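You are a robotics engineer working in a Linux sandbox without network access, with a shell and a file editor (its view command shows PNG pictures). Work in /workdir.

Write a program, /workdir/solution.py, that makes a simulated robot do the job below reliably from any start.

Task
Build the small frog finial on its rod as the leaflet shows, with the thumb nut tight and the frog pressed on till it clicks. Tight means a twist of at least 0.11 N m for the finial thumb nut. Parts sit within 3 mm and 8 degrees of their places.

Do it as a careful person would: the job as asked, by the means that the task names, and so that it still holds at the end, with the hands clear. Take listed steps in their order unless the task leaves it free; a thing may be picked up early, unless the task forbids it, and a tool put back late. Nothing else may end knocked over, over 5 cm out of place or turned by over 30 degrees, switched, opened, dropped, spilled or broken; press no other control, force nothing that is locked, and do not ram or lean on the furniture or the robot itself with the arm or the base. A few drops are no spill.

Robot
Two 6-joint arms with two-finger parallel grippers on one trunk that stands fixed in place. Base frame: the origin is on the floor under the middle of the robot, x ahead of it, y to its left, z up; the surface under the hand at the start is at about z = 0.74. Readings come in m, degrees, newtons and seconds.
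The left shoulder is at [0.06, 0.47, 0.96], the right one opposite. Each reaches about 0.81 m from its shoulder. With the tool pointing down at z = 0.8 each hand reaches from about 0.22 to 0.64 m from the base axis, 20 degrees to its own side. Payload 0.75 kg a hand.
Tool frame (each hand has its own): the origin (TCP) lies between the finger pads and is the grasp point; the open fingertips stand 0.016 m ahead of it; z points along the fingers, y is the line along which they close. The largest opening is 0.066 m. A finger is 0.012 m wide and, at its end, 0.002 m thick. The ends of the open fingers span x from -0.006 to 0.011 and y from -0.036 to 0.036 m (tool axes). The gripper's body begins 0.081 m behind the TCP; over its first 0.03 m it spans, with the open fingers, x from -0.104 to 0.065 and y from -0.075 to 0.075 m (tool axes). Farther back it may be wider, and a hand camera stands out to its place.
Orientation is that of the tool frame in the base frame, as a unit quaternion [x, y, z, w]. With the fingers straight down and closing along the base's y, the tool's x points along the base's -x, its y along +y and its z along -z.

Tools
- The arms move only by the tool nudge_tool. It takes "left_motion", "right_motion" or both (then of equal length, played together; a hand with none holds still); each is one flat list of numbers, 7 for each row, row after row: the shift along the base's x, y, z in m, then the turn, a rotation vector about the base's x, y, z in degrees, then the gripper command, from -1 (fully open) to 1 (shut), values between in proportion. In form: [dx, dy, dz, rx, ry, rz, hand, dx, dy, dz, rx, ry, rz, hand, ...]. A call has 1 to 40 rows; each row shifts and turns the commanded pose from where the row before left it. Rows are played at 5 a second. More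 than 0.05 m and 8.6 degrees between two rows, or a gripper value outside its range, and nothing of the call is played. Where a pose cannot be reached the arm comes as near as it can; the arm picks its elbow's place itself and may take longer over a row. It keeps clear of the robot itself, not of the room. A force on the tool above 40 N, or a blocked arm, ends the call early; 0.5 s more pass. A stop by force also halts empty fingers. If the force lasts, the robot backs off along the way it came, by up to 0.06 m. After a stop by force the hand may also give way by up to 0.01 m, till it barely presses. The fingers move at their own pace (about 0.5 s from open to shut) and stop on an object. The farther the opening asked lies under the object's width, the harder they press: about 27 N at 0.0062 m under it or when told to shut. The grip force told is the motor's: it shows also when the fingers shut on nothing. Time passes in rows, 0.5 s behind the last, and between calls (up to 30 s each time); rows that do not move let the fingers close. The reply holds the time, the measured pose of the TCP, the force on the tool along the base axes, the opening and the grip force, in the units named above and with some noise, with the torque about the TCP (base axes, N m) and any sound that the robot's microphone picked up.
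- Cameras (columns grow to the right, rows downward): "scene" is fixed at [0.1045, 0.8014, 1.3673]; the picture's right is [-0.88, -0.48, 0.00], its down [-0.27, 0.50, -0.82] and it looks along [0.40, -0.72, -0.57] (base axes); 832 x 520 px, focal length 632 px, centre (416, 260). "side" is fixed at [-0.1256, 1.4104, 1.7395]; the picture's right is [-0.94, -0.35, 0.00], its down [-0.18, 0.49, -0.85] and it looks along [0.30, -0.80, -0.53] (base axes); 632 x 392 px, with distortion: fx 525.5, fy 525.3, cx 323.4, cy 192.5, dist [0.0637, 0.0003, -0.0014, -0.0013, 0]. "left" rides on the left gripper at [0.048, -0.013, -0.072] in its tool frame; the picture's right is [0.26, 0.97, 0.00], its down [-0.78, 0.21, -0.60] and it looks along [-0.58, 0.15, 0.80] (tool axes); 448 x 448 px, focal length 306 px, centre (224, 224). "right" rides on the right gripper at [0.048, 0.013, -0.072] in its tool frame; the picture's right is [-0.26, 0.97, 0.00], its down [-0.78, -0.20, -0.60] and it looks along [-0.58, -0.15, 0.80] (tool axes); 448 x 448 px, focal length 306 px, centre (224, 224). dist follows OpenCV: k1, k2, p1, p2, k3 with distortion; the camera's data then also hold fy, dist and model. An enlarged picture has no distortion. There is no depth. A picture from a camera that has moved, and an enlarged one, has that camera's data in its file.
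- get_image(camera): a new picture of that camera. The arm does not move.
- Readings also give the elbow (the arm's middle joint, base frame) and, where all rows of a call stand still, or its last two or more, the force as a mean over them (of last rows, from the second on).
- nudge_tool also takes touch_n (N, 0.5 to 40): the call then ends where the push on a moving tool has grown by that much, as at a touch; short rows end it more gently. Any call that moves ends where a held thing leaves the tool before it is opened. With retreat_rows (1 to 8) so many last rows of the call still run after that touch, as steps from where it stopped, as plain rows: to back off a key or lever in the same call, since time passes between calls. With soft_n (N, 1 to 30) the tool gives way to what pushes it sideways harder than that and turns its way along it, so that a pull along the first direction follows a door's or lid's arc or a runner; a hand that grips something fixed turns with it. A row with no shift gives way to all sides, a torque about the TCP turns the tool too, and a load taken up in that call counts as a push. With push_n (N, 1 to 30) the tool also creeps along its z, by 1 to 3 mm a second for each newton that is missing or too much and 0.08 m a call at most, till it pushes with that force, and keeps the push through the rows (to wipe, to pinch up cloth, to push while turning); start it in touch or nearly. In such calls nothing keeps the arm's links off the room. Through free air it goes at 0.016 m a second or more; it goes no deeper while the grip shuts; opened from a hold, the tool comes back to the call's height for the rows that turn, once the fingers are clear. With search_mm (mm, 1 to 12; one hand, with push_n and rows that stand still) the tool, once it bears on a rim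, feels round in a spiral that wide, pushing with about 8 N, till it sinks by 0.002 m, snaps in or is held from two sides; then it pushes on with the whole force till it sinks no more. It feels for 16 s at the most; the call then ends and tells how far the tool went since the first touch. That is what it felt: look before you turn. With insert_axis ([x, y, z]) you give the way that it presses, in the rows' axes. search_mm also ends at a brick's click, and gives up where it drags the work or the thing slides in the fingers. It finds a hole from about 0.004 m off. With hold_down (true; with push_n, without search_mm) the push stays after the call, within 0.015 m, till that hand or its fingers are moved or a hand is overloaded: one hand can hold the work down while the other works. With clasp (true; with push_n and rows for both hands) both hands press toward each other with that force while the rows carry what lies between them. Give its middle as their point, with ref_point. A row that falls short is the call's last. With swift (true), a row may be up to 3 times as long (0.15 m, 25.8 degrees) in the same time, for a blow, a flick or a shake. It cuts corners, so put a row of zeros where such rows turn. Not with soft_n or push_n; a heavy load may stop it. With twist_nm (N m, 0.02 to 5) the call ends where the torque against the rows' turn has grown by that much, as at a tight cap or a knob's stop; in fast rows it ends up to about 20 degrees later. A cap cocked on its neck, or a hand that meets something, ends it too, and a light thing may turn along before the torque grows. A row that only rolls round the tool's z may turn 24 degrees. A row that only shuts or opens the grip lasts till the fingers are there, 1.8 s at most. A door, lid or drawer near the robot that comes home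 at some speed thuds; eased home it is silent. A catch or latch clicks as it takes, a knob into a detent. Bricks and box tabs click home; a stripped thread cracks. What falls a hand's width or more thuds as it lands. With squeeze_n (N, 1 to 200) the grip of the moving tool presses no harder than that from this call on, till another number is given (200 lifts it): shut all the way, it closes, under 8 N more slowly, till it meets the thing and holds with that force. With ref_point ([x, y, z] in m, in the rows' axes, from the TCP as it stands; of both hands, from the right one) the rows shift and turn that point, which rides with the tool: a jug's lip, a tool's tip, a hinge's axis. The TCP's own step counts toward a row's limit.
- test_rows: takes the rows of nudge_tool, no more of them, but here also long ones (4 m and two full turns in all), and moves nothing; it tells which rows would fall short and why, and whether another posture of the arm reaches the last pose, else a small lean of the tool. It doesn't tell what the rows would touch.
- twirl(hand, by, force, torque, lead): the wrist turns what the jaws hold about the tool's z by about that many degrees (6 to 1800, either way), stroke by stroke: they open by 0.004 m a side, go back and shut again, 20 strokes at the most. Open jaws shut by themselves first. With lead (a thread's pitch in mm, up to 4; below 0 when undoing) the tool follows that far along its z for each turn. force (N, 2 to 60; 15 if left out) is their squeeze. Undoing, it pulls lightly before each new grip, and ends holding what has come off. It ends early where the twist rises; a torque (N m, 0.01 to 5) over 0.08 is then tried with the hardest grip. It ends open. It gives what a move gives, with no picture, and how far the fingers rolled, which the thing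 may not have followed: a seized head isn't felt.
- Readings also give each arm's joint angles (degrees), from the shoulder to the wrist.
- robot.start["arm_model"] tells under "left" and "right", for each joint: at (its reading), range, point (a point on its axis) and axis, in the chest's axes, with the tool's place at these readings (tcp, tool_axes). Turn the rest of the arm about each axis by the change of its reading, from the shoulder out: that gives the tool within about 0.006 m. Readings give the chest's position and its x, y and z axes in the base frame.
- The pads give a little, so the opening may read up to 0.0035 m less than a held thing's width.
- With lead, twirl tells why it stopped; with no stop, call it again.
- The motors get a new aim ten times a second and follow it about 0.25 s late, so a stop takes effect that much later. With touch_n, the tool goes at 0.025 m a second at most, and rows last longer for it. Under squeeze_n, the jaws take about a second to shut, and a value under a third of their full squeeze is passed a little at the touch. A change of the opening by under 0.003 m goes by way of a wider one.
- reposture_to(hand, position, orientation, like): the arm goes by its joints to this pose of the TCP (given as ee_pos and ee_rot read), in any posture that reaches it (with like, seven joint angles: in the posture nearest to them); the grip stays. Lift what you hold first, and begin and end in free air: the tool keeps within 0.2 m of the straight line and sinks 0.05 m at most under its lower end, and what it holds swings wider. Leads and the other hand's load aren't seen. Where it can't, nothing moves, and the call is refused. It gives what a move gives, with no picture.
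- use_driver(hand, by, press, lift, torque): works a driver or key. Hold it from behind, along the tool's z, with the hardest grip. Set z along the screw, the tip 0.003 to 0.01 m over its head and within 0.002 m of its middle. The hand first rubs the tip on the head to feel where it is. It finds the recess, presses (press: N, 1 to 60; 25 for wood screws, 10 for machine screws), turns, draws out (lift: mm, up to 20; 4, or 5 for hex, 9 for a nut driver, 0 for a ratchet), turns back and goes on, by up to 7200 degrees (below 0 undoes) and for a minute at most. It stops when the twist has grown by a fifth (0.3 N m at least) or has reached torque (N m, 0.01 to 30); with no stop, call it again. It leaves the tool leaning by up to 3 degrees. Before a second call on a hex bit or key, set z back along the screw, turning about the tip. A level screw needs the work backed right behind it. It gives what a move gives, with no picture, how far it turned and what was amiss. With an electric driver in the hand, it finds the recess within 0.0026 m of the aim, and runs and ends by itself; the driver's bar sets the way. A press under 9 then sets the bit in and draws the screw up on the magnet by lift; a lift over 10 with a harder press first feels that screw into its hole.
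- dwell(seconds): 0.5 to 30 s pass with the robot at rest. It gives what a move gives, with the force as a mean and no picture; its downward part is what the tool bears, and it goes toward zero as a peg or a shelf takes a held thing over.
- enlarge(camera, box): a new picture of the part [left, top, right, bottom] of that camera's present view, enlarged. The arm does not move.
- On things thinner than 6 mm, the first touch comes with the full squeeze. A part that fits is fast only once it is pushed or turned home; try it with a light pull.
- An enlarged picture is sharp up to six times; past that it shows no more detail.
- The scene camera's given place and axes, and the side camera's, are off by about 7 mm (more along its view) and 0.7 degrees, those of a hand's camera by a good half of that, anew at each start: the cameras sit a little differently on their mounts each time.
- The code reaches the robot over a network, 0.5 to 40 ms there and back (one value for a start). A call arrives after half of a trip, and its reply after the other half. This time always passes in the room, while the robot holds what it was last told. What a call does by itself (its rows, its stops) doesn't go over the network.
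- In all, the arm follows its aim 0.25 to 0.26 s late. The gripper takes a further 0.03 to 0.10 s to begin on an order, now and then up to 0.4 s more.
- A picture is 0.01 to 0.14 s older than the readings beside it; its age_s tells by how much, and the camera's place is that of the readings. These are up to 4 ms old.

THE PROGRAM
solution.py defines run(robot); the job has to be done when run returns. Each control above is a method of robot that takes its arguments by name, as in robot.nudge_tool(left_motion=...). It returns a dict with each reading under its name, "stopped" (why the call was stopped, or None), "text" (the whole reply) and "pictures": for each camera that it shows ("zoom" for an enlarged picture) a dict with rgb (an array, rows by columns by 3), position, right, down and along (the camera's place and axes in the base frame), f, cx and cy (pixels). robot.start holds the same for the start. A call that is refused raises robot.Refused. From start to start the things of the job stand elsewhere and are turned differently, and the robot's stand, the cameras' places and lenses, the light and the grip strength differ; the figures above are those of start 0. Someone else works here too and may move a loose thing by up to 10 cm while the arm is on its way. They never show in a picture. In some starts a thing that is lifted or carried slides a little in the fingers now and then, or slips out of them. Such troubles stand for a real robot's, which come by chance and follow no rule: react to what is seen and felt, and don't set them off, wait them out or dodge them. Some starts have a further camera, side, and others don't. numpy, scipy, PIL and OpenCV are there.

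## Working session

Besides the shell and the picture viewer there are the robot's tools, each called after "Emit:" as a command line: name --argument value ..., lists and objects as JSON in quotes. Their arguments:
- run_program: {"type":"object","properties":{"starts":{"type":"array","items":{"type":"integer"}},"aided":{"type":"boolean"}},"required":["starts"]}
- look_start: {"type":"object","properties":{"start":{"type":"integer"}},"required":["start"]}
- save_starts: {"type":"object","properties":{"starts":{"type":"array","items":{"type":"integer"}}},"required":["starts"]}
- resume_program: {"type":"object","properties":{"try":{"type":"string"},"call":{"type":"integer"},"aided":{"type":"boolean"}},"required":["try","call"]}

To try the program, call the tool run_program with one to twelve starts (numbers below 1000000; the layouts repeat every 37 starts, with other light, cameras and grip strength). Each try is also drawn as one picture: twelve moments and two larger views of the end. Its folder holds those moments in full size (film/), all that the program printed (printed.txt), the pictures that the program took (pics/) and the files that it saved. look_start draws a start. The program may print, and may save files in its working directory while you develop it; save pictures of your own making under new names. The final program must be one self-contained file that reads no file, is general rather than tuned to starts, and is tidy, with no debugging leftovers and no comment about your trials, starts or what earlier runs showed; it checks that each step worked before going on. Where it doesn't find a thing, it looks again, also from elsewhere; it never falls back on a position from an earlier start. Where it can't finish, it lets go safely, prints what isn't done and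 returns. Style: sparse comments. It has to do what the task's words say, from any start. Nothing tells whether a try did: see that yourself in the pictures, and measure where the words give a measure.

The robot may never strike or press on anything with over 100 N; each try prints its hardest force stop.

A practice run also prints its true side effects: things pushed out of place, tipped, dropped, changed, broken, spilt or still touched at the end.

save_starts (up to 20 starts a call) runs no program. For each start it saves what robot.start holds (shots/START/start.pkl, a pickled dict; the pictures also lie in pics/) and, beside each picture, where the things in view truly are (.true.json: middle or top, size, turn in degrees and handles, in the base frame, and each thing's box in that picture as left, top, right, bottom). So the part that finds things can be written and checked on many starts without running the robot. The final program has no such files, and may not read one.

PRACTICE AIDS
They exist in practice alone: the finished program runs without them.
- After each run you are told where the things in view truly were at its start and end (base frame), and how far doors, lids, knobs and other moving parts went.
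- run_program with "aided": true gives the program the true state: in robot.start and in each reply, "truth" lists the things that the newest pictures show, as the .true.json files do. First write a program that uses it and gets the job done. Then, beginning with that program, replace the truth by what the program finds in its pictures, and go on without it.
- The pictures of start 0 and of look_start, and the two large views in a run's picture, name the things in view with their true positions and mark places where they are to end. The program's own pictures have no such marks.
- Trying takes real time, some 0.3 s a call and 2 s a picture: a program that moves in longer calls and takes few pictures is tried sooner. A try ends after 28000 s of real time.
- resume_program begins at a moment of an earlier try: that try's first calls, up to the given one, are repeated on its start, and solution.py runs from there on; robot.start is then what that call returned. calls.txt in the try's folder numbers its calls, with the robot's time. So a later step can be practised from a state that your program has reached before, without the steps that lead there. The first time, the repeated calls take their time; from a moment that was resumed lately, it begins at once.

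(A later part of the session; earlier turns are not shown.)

```bash
cd /workdir && wc -l src/*.py && cat src/j_job.py
```

```text
   93 src/a_cam.py
  104 src/b_grid.py
   41 src/c_kin.py
  215 src/d_arm.py
   45 src/e_fingers.py
  129 src/f_parts.py
   63 src/g_fit.py
   71 src/h_room.py
   92 src/i_find.py
  338 src/j_job.py
 1191 total


ORDER = [PLINTH, SPOOL, BEAD, CUP, BALL, COLLAR, NUT, PAD, FROG]
SEAT = dict(zip(ORDER, BOARD_Z + 0.02 + np.cumsum([0] + [part.height for part in ORDER[:-1]])))
ROD_TOP = BOARD_Z + FOOT.height
GRIP_LEVEL = {SPOOL: 0.027, CUP: 0.011, BALL: 0.025, FROG: 0.0106}
PAD_POINT = np.array([0.003, 0.0, 0.0095])
NUT_POINT = np.array([0.0, 0.0, 0.012])
STATIONS = [(-0.16, 0.1, 0.0, 0.0), (-0.16, 0.33, 0.0, 0.0), (-0.05, 0.2, 1.2, 0.0),
            (-0.02, 0.26, 0.3, -0.2), (-0.04, 0.1, -0.4, 0.0), (-0.08, 0.26, -1.3, 0.3)]
TILTS = np.radians(np.arange(0, 46, 2.5))


def grip_on(part, place, heading, tilt):
    """The tool's pose with its pads on the part's widest band and its fingertips just off the board."""
    axes = tool_axes(heading, tilt)
    level = max(GRIP_LEVEL.get(part, 0), 0.001 + 0.0051 * (np.cos(tilt) + np.sin(tilt)))
    return pose(apply(place, [-0.0009 * (part is FROG), 0, level]) - axes @ PAD_POINT, axes)


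def yaw_of(T):
    return np.arctan2(T[1, 0], T[0, 0])


def opening(part):
    return min(2 * part.radius + 0.016, OPEN)


class Job:
    def __init__(self, robot):
        self.rig = Rig(robot)
        self.arms = list(self.rig.arms.values())
        self.places, self.built, self.load = {}, [], None

    def posts(self, *but):
        posts = [(*T[:2, 3], part.radius, T[2, 3] + part.height) for part, T in self.places.items()
                 if part is not FOOT and part not in but]
        if FOOT in self.places:
            axis = self.places[FOOT][:2, 3]
            posts += [(*axis, FOOT.radius, SEAT[PLINTH])] + [(*axis, 0.004, ROD_TOP)] * (FOOT not in but)
            posts += [(*axis, part.radius, SEAT[part] + part.height) for part in self.built if FOOT not in but]
            return np.array(posts)
        return np.array([(0, 0, 1, ROD_TOP)])

    def travel(self, arm, goal, load=None, but=()):
        for other in self.arms:
            if other is not arm:
                self.park(other)
        for T in route(arm, goal, self.posts(*but), load):
            stop = arm.glide(T)
            if stop:
                raise Trouble(f"the {arm.name} arm was stopped on its way: {stop}")

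    def park(self, arm):
        point = arm.shoulder() + [0.27, -0.03 * arm.side, 0.1]
        if norm(arm.tool()[:3, 3] - point) > 0.04:
            for T in route(arm, pose(point, tool_axes(arm.heading(point))), self.posts()):
                arm.glide(T)

    def survey(self, arm, stations):
        views = []
        for x, y, heading, tilt in stations:
            T = pose([x, y * arm.side, 1.01], tool_axes(heading * arm.side, tilt))
            self.travel(arm, overhead(arm, T, 0))
            views.append(arm.look())
        return views

    def get_bearings(self):
        """Tie both arms to the board, and their cameras to their fingers."""
        for arm in self.arms:
            arm.locate(arm.view(self.rig.robot.start["pictures"][arm.name]))
        views = []
        for arm in self.arms:
            own = self.survey(arm, STATIONS[:3])
            centre_board(arm, own)
            own += self.survey(arm, STATIONS[3:])
            centre_board(arm, own)
            calibrate_fingers(arm, own)
            views += own
        return views

    def on_rod(self, z, yaw=0.0):
        return pose([*self.places[FOOT][:2, 3], z], about(2, yaw))

    def lowest(self, part, tilt):
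        """How far down the rod the part can be carried before the rod's tip nears the palm."""
        grip = grip_on(part, np.eye(4), 0, tilt)
        return max(SEAT[part], ROD_TOP - apply(grip, PAD_POINT)[2] - (0.074 + PAD_POINT[2]) / np.cos(tilt))

    def threading(self, part, arm, tilt):
        """Cost and heading of the best way to bring the part over the rod with that tilt."""
        ahead = arm.heading(self.on_rod(0)[:3, 3])
        return min((sum(strain(arm, grip_on(part, self.on_rod(z), heading, tilt))
                        for z in (ROD_TOP + 0.012, self.lowest(part, tilt))), heading)
                   for heading in ahead + np.radians([0, -20, 20, -40, 40]))

    def gripping(self, part, place, arm, tilt, headings):
        """Cost and heading of the best grip from the board with that tilt."""
        best, posts = (np.inf, 0.0), self.posts(part)
        for heading in headings:
            T = grip_on(part, place, heading, tilt)
            cost = strain(arm, T)
            if cost < best[0]:
                cost += strain(arm, raised(T, 0.065))
            if cost < best[0]:
                free = room(arm, T, opening(part), posts)
                cost += np.inf if free < 0.006 else 3 * max(1 - free / 0.025, 0) ** 2
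                best = min(best, (cost, heading))
        return best

    def headings(self, part, place, arm):
        if part is FROG:
            return yaw_of(place) + np.array([0, np.pi])
        return arm.heading(place[:3, 3]) + np.radians(np.arange(-165, 166, 15))

    def plan(self, part, place):
        """Cost, arm, tilt and heading of the best grip from which the part can go straight onto the rod."""
        best = np.inf, None, 0.0, 0.0
        for arm, tilt in itertools.product(self.arms, TILTS[TILTS < 0.62]):
            cost = 3 * tilt
            if cost < best[0]:
                cost += self.threading(part, arm, tilt)[0]
            if cost < best[0]:
                more, heading = self.gripping(part, place, arm, tilt, self.headings(part, place, arm))
                if cost + more < best[0]:
                    best = cost + more, arm, tilt, heading
        return best

    def refit(self, part, view, span=0.008):
        """Update the part's place on the board from a close view."""
        level = 0 if view.fixed else 0.002
        T = raised(self.places[part], BOARD_Z - self.places[part][2, 3])
        T, share = fit_shape(part, T, [view], [span, span, level, 0, 0, 0.2 * (part is FROG)], [span, span, level])
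        note("refit", part.name, view, part, T, share, difference(T, self.places[part]) * 1e3)
        if share < 0.42:
            raise Trouble(f"the {part.name} is not where it was")
        self.places[part] = T

    def pick(self, part, arm, tilt, heading):
        """Returns the part's pose in the tool frame."""
        first = yaw_of(self.places[part])

        def grip():
            return grip_on(part, self.places[part], heading + wrap(yaw_of(self.places[part]) - first, 2 * np.pi), tilt)

        self.travel(arm, raised(grip(), 0.065))
        self.refit(part, arm.look())
        arm.aim_gap(opening(part))
        above = part.height + 0.006 - (apply(grip(), TIP)[2] - BOARD_Z)
        arm.glide(raised(grip(), above), 0.06)
        self.refit(part, arm.look(), 0.004)
        arm.settle(raised(grip(), above), PAD_POINT, across=0.0012, along=0.004, tries=3)
        arm.glide(raised(grip(), 0.004), 0.03)
        miss = arm.settle(grip(), PAD_POINT, across=0.0015, along=0.0012, tries=3)
        lifted = raised(grip(), 0.065)
        arm.set_gap(0, squeeze_n=200)
        held = inv(arm.tool()) @ self.places[part]
        held[1, 3] = 0
        note("gripped", miss * 1e3, arm.value("finger_gap"))
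        self.load, self.origin = (arm, part, held), self.places.pop(part)
        arm.glide(lifted, 0.08)
        return self.in_hand(arm.look())

    def in_hand(self, view):
        arm, part, held = self.load
        tool = view.T @ inv(arm.eye)
        T, share = fit_shape(part, tool @ held, [view], [0.003] * 3 + [0.03] * 3, [0.005] * 3)
        note("in hand", part.name, view, part, T, share, difference(T, tool @ held) * 1e3)
        if share < 0.45 or view.gap < 0.01:
            raise Trouble(f"the {part.name} is not seen in the hand as it was gripped")
        view.covers.append(shadow(part, T, view))
        self.load = arm, part, inv(tool) @ T
        return self.load[2]

    def over_rod(self, held, axes, z):
        """The tool's pose near those axes that has the held part upright on the rod's axis at height z."""
        axes = turn(np.cross(axes @ held[:3, 2], UP)) @ axes
        return pose(self.on_rod(z)[:3, 3] - axes @ held[:3, 3], axes)

    def look_at(self, arm, point, distance):
        """A view with that point just beyond the fingertips in the picture."""
        sight = arm.eye[:3, 3] + distance * unit(TIP - arm.eye[:3, 3])
        options = []
        for tilt, swing in itertools.product(np.arange(0, 1.2, 0.1), (0, -0.4, 0.4)):
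            axes = tool_axes(arm.heading(point) + swing, tilt)
            T = pose(point - axes @ sight, axes)
            tight = max(1 - room(arm, T, OPEN, self.posts()) / 0.03, 0)
            options.append((strain(arm, T) + 10 * tight + 0.5 * abs(tilt - 0.2), len(options), T))
        self.travel(arm, min(options)[2])
        return arm.look()

    def see_foot(self, arm):
        view = self.look_at(arm, self.on_rod(BOARD_Z + 0.06)[:3, 3], 0.28)
        view.covers = [shadow(part, self.on_rod(SEAT[part]), view) for part in self.built]
        self.refit(FOOT, view)
        view.covers = []
        return view

    def check_rod(self, view):
        """Whatever shows of the finial past the held part has to be where it was."""
        for part in self.built[::-1] + [FOOT]:
            T = self.on_rod(SEAT.get(part, BOARD_Z))
            T, share = fit_shape(part, T, [view], [0.001, 0.001, 0, 0, 0, 0], [0.003, 0.003, 0])
            note("rod", part.name, share, difference(T, self.on_rod(SEAT.get(part, BOARD_Z))) * 1e3)
            if share > 0.42:
                return
            view.covers.append(shadow(part, T, view))
        raise Trouble("the foot is not where it was")

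    def height_on_rod(self, part, view, z, span):
        """How far above its seat the part's bottom is seen on the rod, sought within span of z."""
        T, share = fit_shape(part, self.on_rod(z), [view], [0.0005, 0.0005, span, 0, 0, 0], [0, 0, span])
        note("on rod", part.name, view, part, T, share, difference(T, self.on_rod(SEAT[part])) * 1e3)
        if share < 0.4:
            raise Trouble(f"the {part.name} is not seen on the rod")
        return T[2, 3] - SEAT[part]

    def held_level(self):
        arm, _, held = self.load
        return (arm.tool() @ held)[2, 3]

    def hover(self, axes):
        """Centre the held part just over the rod's tip."""
        arm, part, held = self.load
        for _ in range(4):
            arm.glide(self.over_rod(held, axes, ROD_TOP + 0.006), 0.03)
            miss = arm.settle(self.over_rod(held, axes, ROD_TOP + 0.005), held[:3, 3], along=0.003, tries=4)
            held = self.in_hand(arm.look())
            miss = (arm.tool() @ held - self.on_rod(ROD_TOP))[:3, 3]
            note("   hover", miss * 1e3)
            if norm(miss[:2]) < 0.001:
                break

    def thread(self, tilt):
        """Bring the held part onto the rod's tip; returns the tool's axes there."""
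        arm, part, held = self.load
        axes = tool_axes(self.threading(part, arm, tilt)[1], tilt)
        self.travel(arm, self.over_rod(held, axes, ROD_TOP + 0.022), apply(held, part.cloud[::5]))
        for _ in range(4):
            view = arm.look()
            self.in_hand(view)
            self.check_rod(view)
            self.hover(axes)
            held = self.load[2]
            for depth in (0.007, 0.013):
                arm.glide(self.over_rod(held, axes, ROD_TOP - depth), 0.02, 0)
                say(arm, f"down {(arm.tool() @ held - self.on_rod(ROD_TOP))[:3, 3] * 1e3}")
                if self.held_level() < ROD_TOP - 0.0045:
                    return axes
            arm.glide(self.over_rod(held, axes, ROD_TOP + 0.02), 0.04)
        raise Trouble(f"the {part.name} does not go onto the rod")

    def let_go(self, height):
        arm, part, _ = self.load
        arm.set_gap(opening(part))
        self.load = None
        arm.glide(raised(arm.tool(), max(height - apply(arm.tool(), TIP)[2], 0.01)), 0.08)
        arm.aim_gap(OPEN)

    def slide_down(self, axes, tilt):
        arm, part, held = self.load
        end = SEAT[NUT] + 0.007 if part is NUT else self.lowest(part, tilt) + 0.001
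        for z in [z for z in ROD_TOP - np.array([0.022, 0.04, 0.065]) if z > end + 0.004] + [end]:
            arm.glide(self.over_rod(held, axes, z), 0.03, 0)
            say(arm, f"down {(arm.tool() @ held - self.on_rod(z))[:3, 3] * 1e3}")

    def nut_grip(self, arm, tilt, rise, roll=0.0, swing=0.0, point=NUT_POINT):
        middle = self.on_rod(SEAT[NUT] + rise + 0.0056 + 0.0035 * np.sin(tilt))[:3, 3]
        axes = tool_axes(arm.heading(middle) + swing, tilt, roll)
        return pose(middle - axes @ point, axes)

    def see_nut(self, arm, rise):
        arm.play([], 2)
        view = arm.look()
        T, share = fit_shape(NUT, self.on_rod(SEAT[NUT] + rise), [view], [0.001, 0.001, 0.0005, 0, 0, 0], [0.004, 0.004, 0.001])
        note("nut", view, NUT, T, share, difference(T, self.on_rod(SEAT[NUT])) * 1e3)
        if share < 0.35:
            raise Trouble("the thumb nut is not seen between the fingers")
        self.places[FOOT][:2, 3] = T[:2, 3]
        return T[2, 3] - SEAT[NUT]

    def run_down(self, arm, tilt, rise):
        """Spin the nut nearly home by rolling the wrist, in strokes as short as the hand's tilt demands."""
        sweep = np.arcsin(0.174 / max(np.sin(tilt), 0.2))
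        self.travel(arm, raised(self.nut_grip(arm, tilt, rise, -sweep), 0.035))
        arm.set_gap(0.036)
        arm.glide(raised(self.nut_grip(arm, tilt, rise, -sweep), 0.01), 0.04)
        for stroke in range(int(35 / sweep)):
            if stroke % int(1.2 / sweep) == 0:
                rise = self.see_nut(arm, rise)
            if rise - 2 * sweep * LEAD < 0.0006:
                return rise
            miss = arm.settle(self.nut_grip(arm, tilt, rise, -sweep), NUT_POINT, across=0.001, along=0.0016, tries=5)
            arm.set_gap(0, squeeze_n=12)
            arm.roll(2 * sweep, 0.35)
            twist = arm.twist()
            say(arm, f"stroke {stroke} {miss * 1e3} {twist:.3f}")
            arm.set_gap(0.036)
            arm.roll(-2 * sweep, 0.4)
            rise -= 2 * sweep * LEAD
            if twist > 0.11 and rise < 0.002:
                return rise
        raise Trouble("the thumb nut does not run down its thread")

    def tighten(self, arm, tilt):
        """Turn on about the rod, in small steps with the full grip, until the twist is well over the one asked."""
        point, twists = NUT_POINT + [0.003, 0, 0], [0.0]
        for stroke in range(24):
            arm.glide(self.nut_grip(arm, tilt, 0.0005, 0, 0.27, point), 0.03)
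            rise = self.see_nut(arm, 0.0005)
            miss = arm.settle(self.nut_grip(arm, tilt, 0, 0, 0.27, point), point, across=0.0008, along=0.0013)
            arm.set_gap(0, squeeze_n=200)
            gripped = apply(arm.tool(), point)
            for step in range(6):
                arm.swing(-0.09, point)
                twists.append(arm.twist() / np.cos(tilt))
                print(f"step {stroke} {step} {miss * 1e3} {twists[-1]:.3f} {tru(self, arm)}", (apply(arm.tool(), point) - gripped) * 1e3, arm.value("wrist_force"), arm.value("finger_gap"))
                if np.mean(twists[-2:]) > TIGHT or abs(self.rig.truth['weighted finial foot']['yaw'] - FY) > 6:
                    arm.set_gap(0.036)
                    return
                if norm((apply(arm.tool(), point) - gripped)[:2]) > 0.003:
                    break
            arm.set_gap(0.036)
        raise Trouble("the thumb nut does not get tight")

    def screw(self, rise):
        _, k, tilt = min((3 * tilt + strain(arm, self.nut_grip(arm, tilt, rise, 0)), k, tilt)
                         for (k, arm), tilt in itertools.product(enumerate(self.arms), TILTS))
        arm, tilt = self.arms[k], max(tilt, MIN_TILT)
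        note("screw", arm.name, np.degrees(tilt), np.degrees(arm.joints_for(self.nut_grip(arm, tilt, rise, 0))))
        self.run_down(arm, tilt, rise)
        ckpt(self, "down", arm=arm.name, tilt=tilt)
        self.tighten(arm, tilt)
        self.see_nut(arm, 0)
        return arm


MIN_TILT, TIGHT, LEAD = 0.0, 0.21, 0.00125 / (2 * np.pi)
```

```bash
cd /workdir && cat src/d_arm.py src/i_find.py
```

```text
PLAY = np.radians([0.1, 1.1, 0.15, 0.08, 0.1, 0.1])
STILL = np.radians([0.02, 0.1, 0.04, 0.15, 0.08, 0.5])
OPEN = 0.066


class Trouble(Exception):
    pass


class Arm:
    """One arm. Poses are true ones in the board's frame; a filter fed by the grid maps readings to them."""

    def __init__(self, rig, name):
        self.rig, self.name, self.side = rig, name, SIDE[name]
        start = rig.robot.start
        self.kin = Kinematics(np.add(start["chest position"], start["arm_model"][name]["point"][1]))
        self.command = self.reading()
        self.grip = -1.0
        self.mount = inv(self.reading()) @ View(start["pictures"][name]).read
        self.eye = self.mount.copy()
        self.origin = np.array([0.46, 0.0, 0.0])
        self.errors = np.zeros(18)
        spread = [0.03, 0.03, 0.005, 0.004, 0.004, 0.03] + [0.012] * 3 + [0.04] * 3 + [0.004] * 3 + [0.008] * 3
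        self.doubt = np.diag(np.square(spread))
        self.fixes, self.fixed_at, self.grey = 0, self.q(), None
        self.way, self.bias = np.zeros(6), np.zeros(6)

    def value(self, key):
        return self.rig.state[f"{self.name}_{key}"]

    def reading(self):
        return pose(self.value("ee_pos"), Rotation.from_quat(self.value("ee_rot")).as_matrix())

    def q(self):
        return self.kin.joints(self.reading())

    def camera_at(self, q, errors=None):
        x = self.errors if errors is None else errors
        return (pose(x[:3], turn(x[3:6])) @ pose(-self.origin) @ self.kin.forward(q + x[6:12])
                @ pose(x[12:15], turn(x[15:])) @ self.mount)

    def tool(self, q=None):
        return self.camera_at(self.q() if q is None else q) @ inv(self.eye)

    def joints_for(self, T):
        x = self.errors
        flange = (pose(self.origin) @ inv(pose(x[:3], turn(x[3:6]))) @ T @ self.eye @ inv(self.mount)
                  @ inv(pose(x[12:15], turn(x[15:]))))
        return self.kin.joints(flange) - x[6:12]

    def shoulder(self):
        return apply(pose(self.errors[:3], turn(self.errors[3:6])), self.kin.shoulder - self.origin)

    def heading(self, point):
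        d = np.asarray(point)[:2] - self.shoulder()[:2]
        return np.arctan2(d[1], d[0])

    def reaches(self, T):
        q = self.joints_for(T)
        return bool(np.all((q > LIMITS[0]) & (q < LIMITS[1])))

    def view(self, picture):
        view = View(picture)
        view.q = self.kin.joints(view.read @ inv(self.mount))
        view.T, view.arm, view.gap = self.camera_at(view.q), self, self.value("finger_gap")
        view.grey, view.fixed = self.grey, False
        return view

    def look(self):
        view = self.view(self.rig.robot.get_image(camera=self.name)["pictures"][self.name])
        self.locate(view)
        return view

    def locate(self, view):
        """Correct the arm's model by the grid in this view."""
        self.last_view = view
        grey = board_colour(view)
        if grey is None:
            return
        view.grey = grey
        found = fit_grid(view, 7.5 if self.fixes < 1 else 4.5 if self.fixes < 4 else 1.5)
        if found is None:
            return
        T, info = found
        travel = min(norm(view.q - self.fixed_at), 1.0) + 0.05
        doubt = self.doubt + np.diag(np.r_[np.zeros(12), [0.0004] * 3, [0.001] * 3] ** 2) * travel
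        noise = 0.5 * inv(info + np.eye(6)) + np.diag(np.r_[[5e-5] * 3, [2e-4] * 3] ** 2)
        x = self.errors
        for _ in range(3):
            at = self.camera_at(view.q, x)
            H = np.array([difference(self.camera_at(view.q, x + e), at) / 1e-5 for e in np.eye(18) * 1e-5]).T
            miss = difference(T, at) + H @ (x - self.errors)
            weight = inv(H @ doubt @ H.T + noise)
            x = self.errors + doubt @ H.T @ weight @ miss
        view.miss = miss, miss @ weight @ miss
        if miss @ weight @ miss > 150:
            return
        self.errors, self.doubt = x, doubt - doubt @ H.T @ weight @ H @ doubt
        self.fixes, self.fixed_at, self.grey = self.fixes + 1, view.q, grey
        view.T, view.fixed = self.camera_at(view.q), True

    def play(self, poses, rest=0, **options):
        """Send commanded poses (base frame) as rows; returns why they were cut short, or None."""
        poses = [self.command] + list(poses)
        poses += [poses[-1]] * rest
        for first in range(0, len(poses) - 1, 40):
            part = poses[first:first + 41]
            steps = [difference(b, a) for a, b in zip(part, part[1:])]
            rows = [float(v) for d in steps for v in (*d[:3], *np.degrees(d[3:]), self.grip)]
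            reply = self.rig.call("nudge_tool", **{f"{self.name}_motion": rows}, **options)
            self.command = part[-1]
            if reply["stopped"] or "out of reach" in reply["text"]:
                self.command, self.way = self.reading(), np.zeros(6)
                self.rig.call("reposture_to", hand=self.name, position=self.value("ee_pos"),
                              orientation=self.value("ee_rot"), like=self.value("joint angles"))
                return reply["stopped"] or "out of reach"
        return None

    def path(self, start, T, speed):
        """Joint angles that take the tool straight from start to T, easing in and out."""
        q0, q1 = self.joints_for(start), self.joints_for(T)
        n = int(max(norm(T[:3, 3] - start[:3, 3]) / (speed / 5), np.abs(q1 - q0).max() / 0.09) * 1.4) + 1
        path = [q0]
        for s in np.linspace(0, 1, n + 1)[1:]:
            s -= 0.4 * np.sin(2 * np.pi * s) / (2 * np.pi)
            axes = self.tool(q0 + s * (q1 - q0))[:3, :3]
            path.append(self.joints_for(pose(start[:3, 3] + s * (T[:3, 3] - start[:3, 3]), axes)))
        return path

    def follow(self, path, learn=1.0):
        """Go along the path with each joint's command leading by its play, and learn that share of the sag."""
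        anchor, poses = path[0], [self.command]
        for q in path[1:]:
            moving = np.abs(q - anchor) > STILL
            self.way = np.where(moving, np.sign(q - anchor), self.way)
            anchor = np.where(moving, q, anchor)
            goal = self.kin.forward(np.clip(q + self.bias + self.way * PLAY, *(LIMITS + [[-0.09], [0.05]])))
            step = difference(goal, poses[-1])
            parts = int(max(norm(step[:3]) / 0.048, norm(step[3:]) / 0.145)) + 1
            poses += [moved(poses[-1], step * (k + 1) / parts) for k in range(parts)]
        stop = self.play(poses[1:], 1)
        if not stop:
            sag = np.clip(self.kin.joints(self.command) - self.q() - self.way * PLAY, -0.06, 0.06)
            self.bias += learn * (sag - self.bias)
        return stop

    def glide(self, T, speed=0.15, learn=1.0):
        return self.follow(self.path(self.tool(), T, speed), learn)

    def solve(self, T, point, joints):
        """Joint angles that have that point of the tool where T has it, changing only those joints."""
        def miss(q):
            now = self.tool(q)
            return np.r_[apply(now, point) - apply(T, point), 0.01 * difference(now, T)[3:]]

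        q, free = self.q(), np.eye(6)[joints]
        for _ in range(3):
            J = np.array([(miss(q + 1e-5 * e) - miss(q)) / 1e-5 for e in free]).T
            q = q - np.linalg.lstsq(J, miss(q), rcond=None)[0] @ free
        return q

    def edge(self, T, point):
        """Bring that point of the tool to where T has it, sparing the shoulder, whose play is the widest."""
        q = self.solve(T, point, [0, 2, 4, 5])
        if norm(difference(self.tool(q), T)[3:]) > 0.06 or q[2] < LIMITS[0, 2] - 0.06:
            return self.glide(T, 0.03)
        self.way[1] = 0
        rows = 3 + int(norm(apply(self.tool(), point) - apply(T, point)) / 0.004)
        return self.follow(np.linspace(self.q(), q, rows), 0.6)

    def swing(self, angle, point):
        """Turn the command a little about the upright through that point of the tool."""
        pivot = apply(self.tool(), point)
        goal = pose(pivot, about(2, angle)) @ pose(-pivot) @ self.tool()
        step = self.solve(goal, point, [0, 2, 3, 4, 5]) - self.q()
        way = np.where(np.abs(step) > STILL, np.sign(step), self.way)
        step, self.way = step + (way - self.way) * PLAY, way
        return self.play([self.kin.forward(self.kin.joints(self.command) + step)])

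    def settle(self, T, point, across=0.0006, along=0.001, tries=6):
        """Edge on until that point of the tool is where T has it; returns what is left."""
        for attempt in range(tries + 1):
            miss = apply(self.tool(), point) - apply(T, point)
            if attempt == tries or (norm(miss[:2]) < across and abs(miss[2]) < along):
                return miss
            self.edge(T, point)

    def set_gap(self, gap, **options):
        self.aim_gap(gap)
        return self.play([], 2, **options)

    def aim_gap(self, gap):
        self.grip = float(np.clip(1 - 2 * gap / OPEN, -1, 1))

    def roll(self, angle, step):
        """Roll about the tool's own axis by that angle, in rows of that step; the other joints rest."""
        n = int(abs(angle) / step + 0.99)
        return self.play([self.command @ pose([0, 0, 0], about(2, angle * (k + 1) / n)) for k in range(n)])

    def twist(self):
        """The torque with which the hand turns clockwise about its axis."""
        return -float(np.dot(self.value("wrist_torque"), self.reading()[:3, 2]))


class Rig:
    def __init__(self, robot):
        self.robot, self.state, self.clicks = robot, robot.start, 0
        self.arms = {name: Arm(self, name) for name in SIDE}

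    def call(self, control, **arguments):
        self.state = getattr(self.robot, control)(**arguments)
        self.clicks += "click" in self.state["text"]
        return self.state


def centre_board(arm, views):
    """The grid repeats, so shift the arm's frame by whole cells until the board's grey fills its outline."""
    views = [view for view in views if view.fixed]
    if not views:
        raise Trouble(f"the {arm.name} hand did not make out the board")
    x, y = np.mgrid[-0.32:0.321:0.01, -0.545:0.546:0.01]
    points = np.c_[x.ravel(), y.ravel(), np.full(x.size, BOARD_Z)]
    votes, looks = np.zeros(x.size), np.zeros(x.size)
    for view in views:
        uv = view.project(points)
        seen = in_sight(view, uv, 8) & (norm(points - view.T[:3, 3], axis=1) < 0.6)
        off = norm(tint(sample(view.logs, uv) - view.grey), axis=1)
        votes += seen * np.clip((0.13 - off) / 0.05, -1, 1)
        looks += seen
    shifts = CELL * np.array(list(itertools.product(range(-3, 4), range(-4, 5))))
    scores = [np.sum((votes / np.maximum(looks, 1))[np.all(np.abs(points[:, :2] - s) < BOARD_HALF, 1)]) for s in shifts]
    shift = shifts[np.argmax(scores)]
    arm.errors = arm.errors - np.r_[shift, np.zeros(16)]
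    for view in views:
        view.T = pose(view.T[:3, 3] - np.r_[shift, 0], view.T[:3, :3])


HUES = {"green": (-0.32, -0.65), "blue": (-0.19, 0.59), "brass": (0.29, -0.71), "orange": (0.21, -0.73), "teal": (-0.68, -0.04)}
SPOTS = np.c_[np.mgrid[-0.2:0.201:0.004, -0.376:0.377:0.004].reshape(2, -1).T, np.full(101 * 189, BOARD_Z)]


def likeness(view, colour):
    """For each pixel, from 0 to 1, how well it has that colour when set against the board's grey."""
    logs = cv2.GaussianBlur(view.logs, (0, 0), 1.0) - view.grey
    hue, light = logs[..., [0, 2]] - logs[..., [1]], logs.mean(2)
    if colour == "cream":
        return np.clip(light / 0.3, 0, 1) * np.clip((0.25 - norm(hue - [0.05, -0.05], axis=2)) / 0.1, 0, 1)
    along = hue @ unit(np.array(HUES[colour]))
    askew = np.arccos(np.clip(along / (norm(hue, axis=2) + 1e-6), -1, 1))
    return np.clip((along - 0.2) / 0.2, 0, 1) * np.clip((0.55 - askew) / 0.25, 0, 1)


def colour_scores(part, views):
    """For each spot, how well the part's colour fills its body there and ends at its sides."""
    level = 0.008 if part is FOOT else 0.7 * part.height
    body = ring(part.radius * (0.3 if part is FROG else 0.7), level)[::9]
    total, looks = np.zeros(len(SPOTS)), np.zeros(len(SPOTS))
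    for view in views:
        like = likeness(view, part.colour).astype(np.float32)
        seen = sees(view, SPOTS + level * UP)
        spots = SPOTS[seen]
        aside = unit(np.cross(spots - view.T[:3, 3], UP))[:, None] * [[1], [-1]] * (part.radius + 0.005) + level * UP
        if seen.any():
            inner, outer = (sample(like, view.project(spots[:, None] + points)).mean(1) for points in (body, aside))
            total[seen] += inner - 0.7 * outer
            looks[seen] += 1
    return cv2.GaussianBlur((total / (looks + 0.3)).reshape(101, 189), (0, 0), part.radius / 0.016).ravel()


def sees(view, points):
    ahead = (points - view.T[:3, 3]) @ view.T[:3, 2]
    return (ahead > 0.05) & (norm(points - view.T[:3, 3], axis=1) < 0.55) & in_sight(view, view.project(points), 6)


def try_spot(part, spot, views):
    """The part's pose near that spot and the share of its edges met, in the views that show it best."""
    rim = spot + ring(part.radius, 0.01)[::6]
    views = sorted((view for view in views if sees(view, rim).mean() > 0.55),
                   key=lambda view: norm(view.T[:3, 3] - spot) / sees(view, rim).mean() ** 2)[:3]
    if not views:
        return pose(spot), 0.0
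    spread = [0.01, 0.01, 0, 0, 0, 0.3 * (part is FROG)]
    yaws = ANGLES[::3] if part is FROG else [0]
    fits = [fit_shape(part, pose(spot, about(2, yaw)), views[:2], spread, [0.016, 0.016, 0]) for yaw in yaws]
    T = fit_shape(part, max(fits, key=lambda fit: fit[1])[0], views, spread)[0]
    fits = sorted((fit_shape(part, T, [view], np.multiply(spread, 0.2)) for view in views), key=lambda fit: -fit[1])
    return fits[0][0], float(np.mean([share for _, share in fits[:2]]))


def find_part(part, views, others):
    """Where these views show the part standing on the board, away from the others' places; or None."""
    views = [view for view in views if view.fixed]
    scores = colour_scores(part, views)
    for other, T in others.items():
        scores[norm(SPOTS - T[:3, 3], axis=1) < 0.7 * (part.radius + other.radius)] = 0
    best = None, 0.52
    for _ in range(5):
        spot = SPOTS[scores.argmax()]
        if scores.max() < 0.17 or best[1] > 0.64:
            break
        found = try_spot(part, spot, views)
        note("option", part.name, scores.max(), found[1], found[0][:2, 3] * 1e3)
        best = max(best, found, key=lambda fit: fit[1])
        scores[norm(SPOTS - spot, axis=1) < part.radius + 0.012] = 0
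    return best[0]
```

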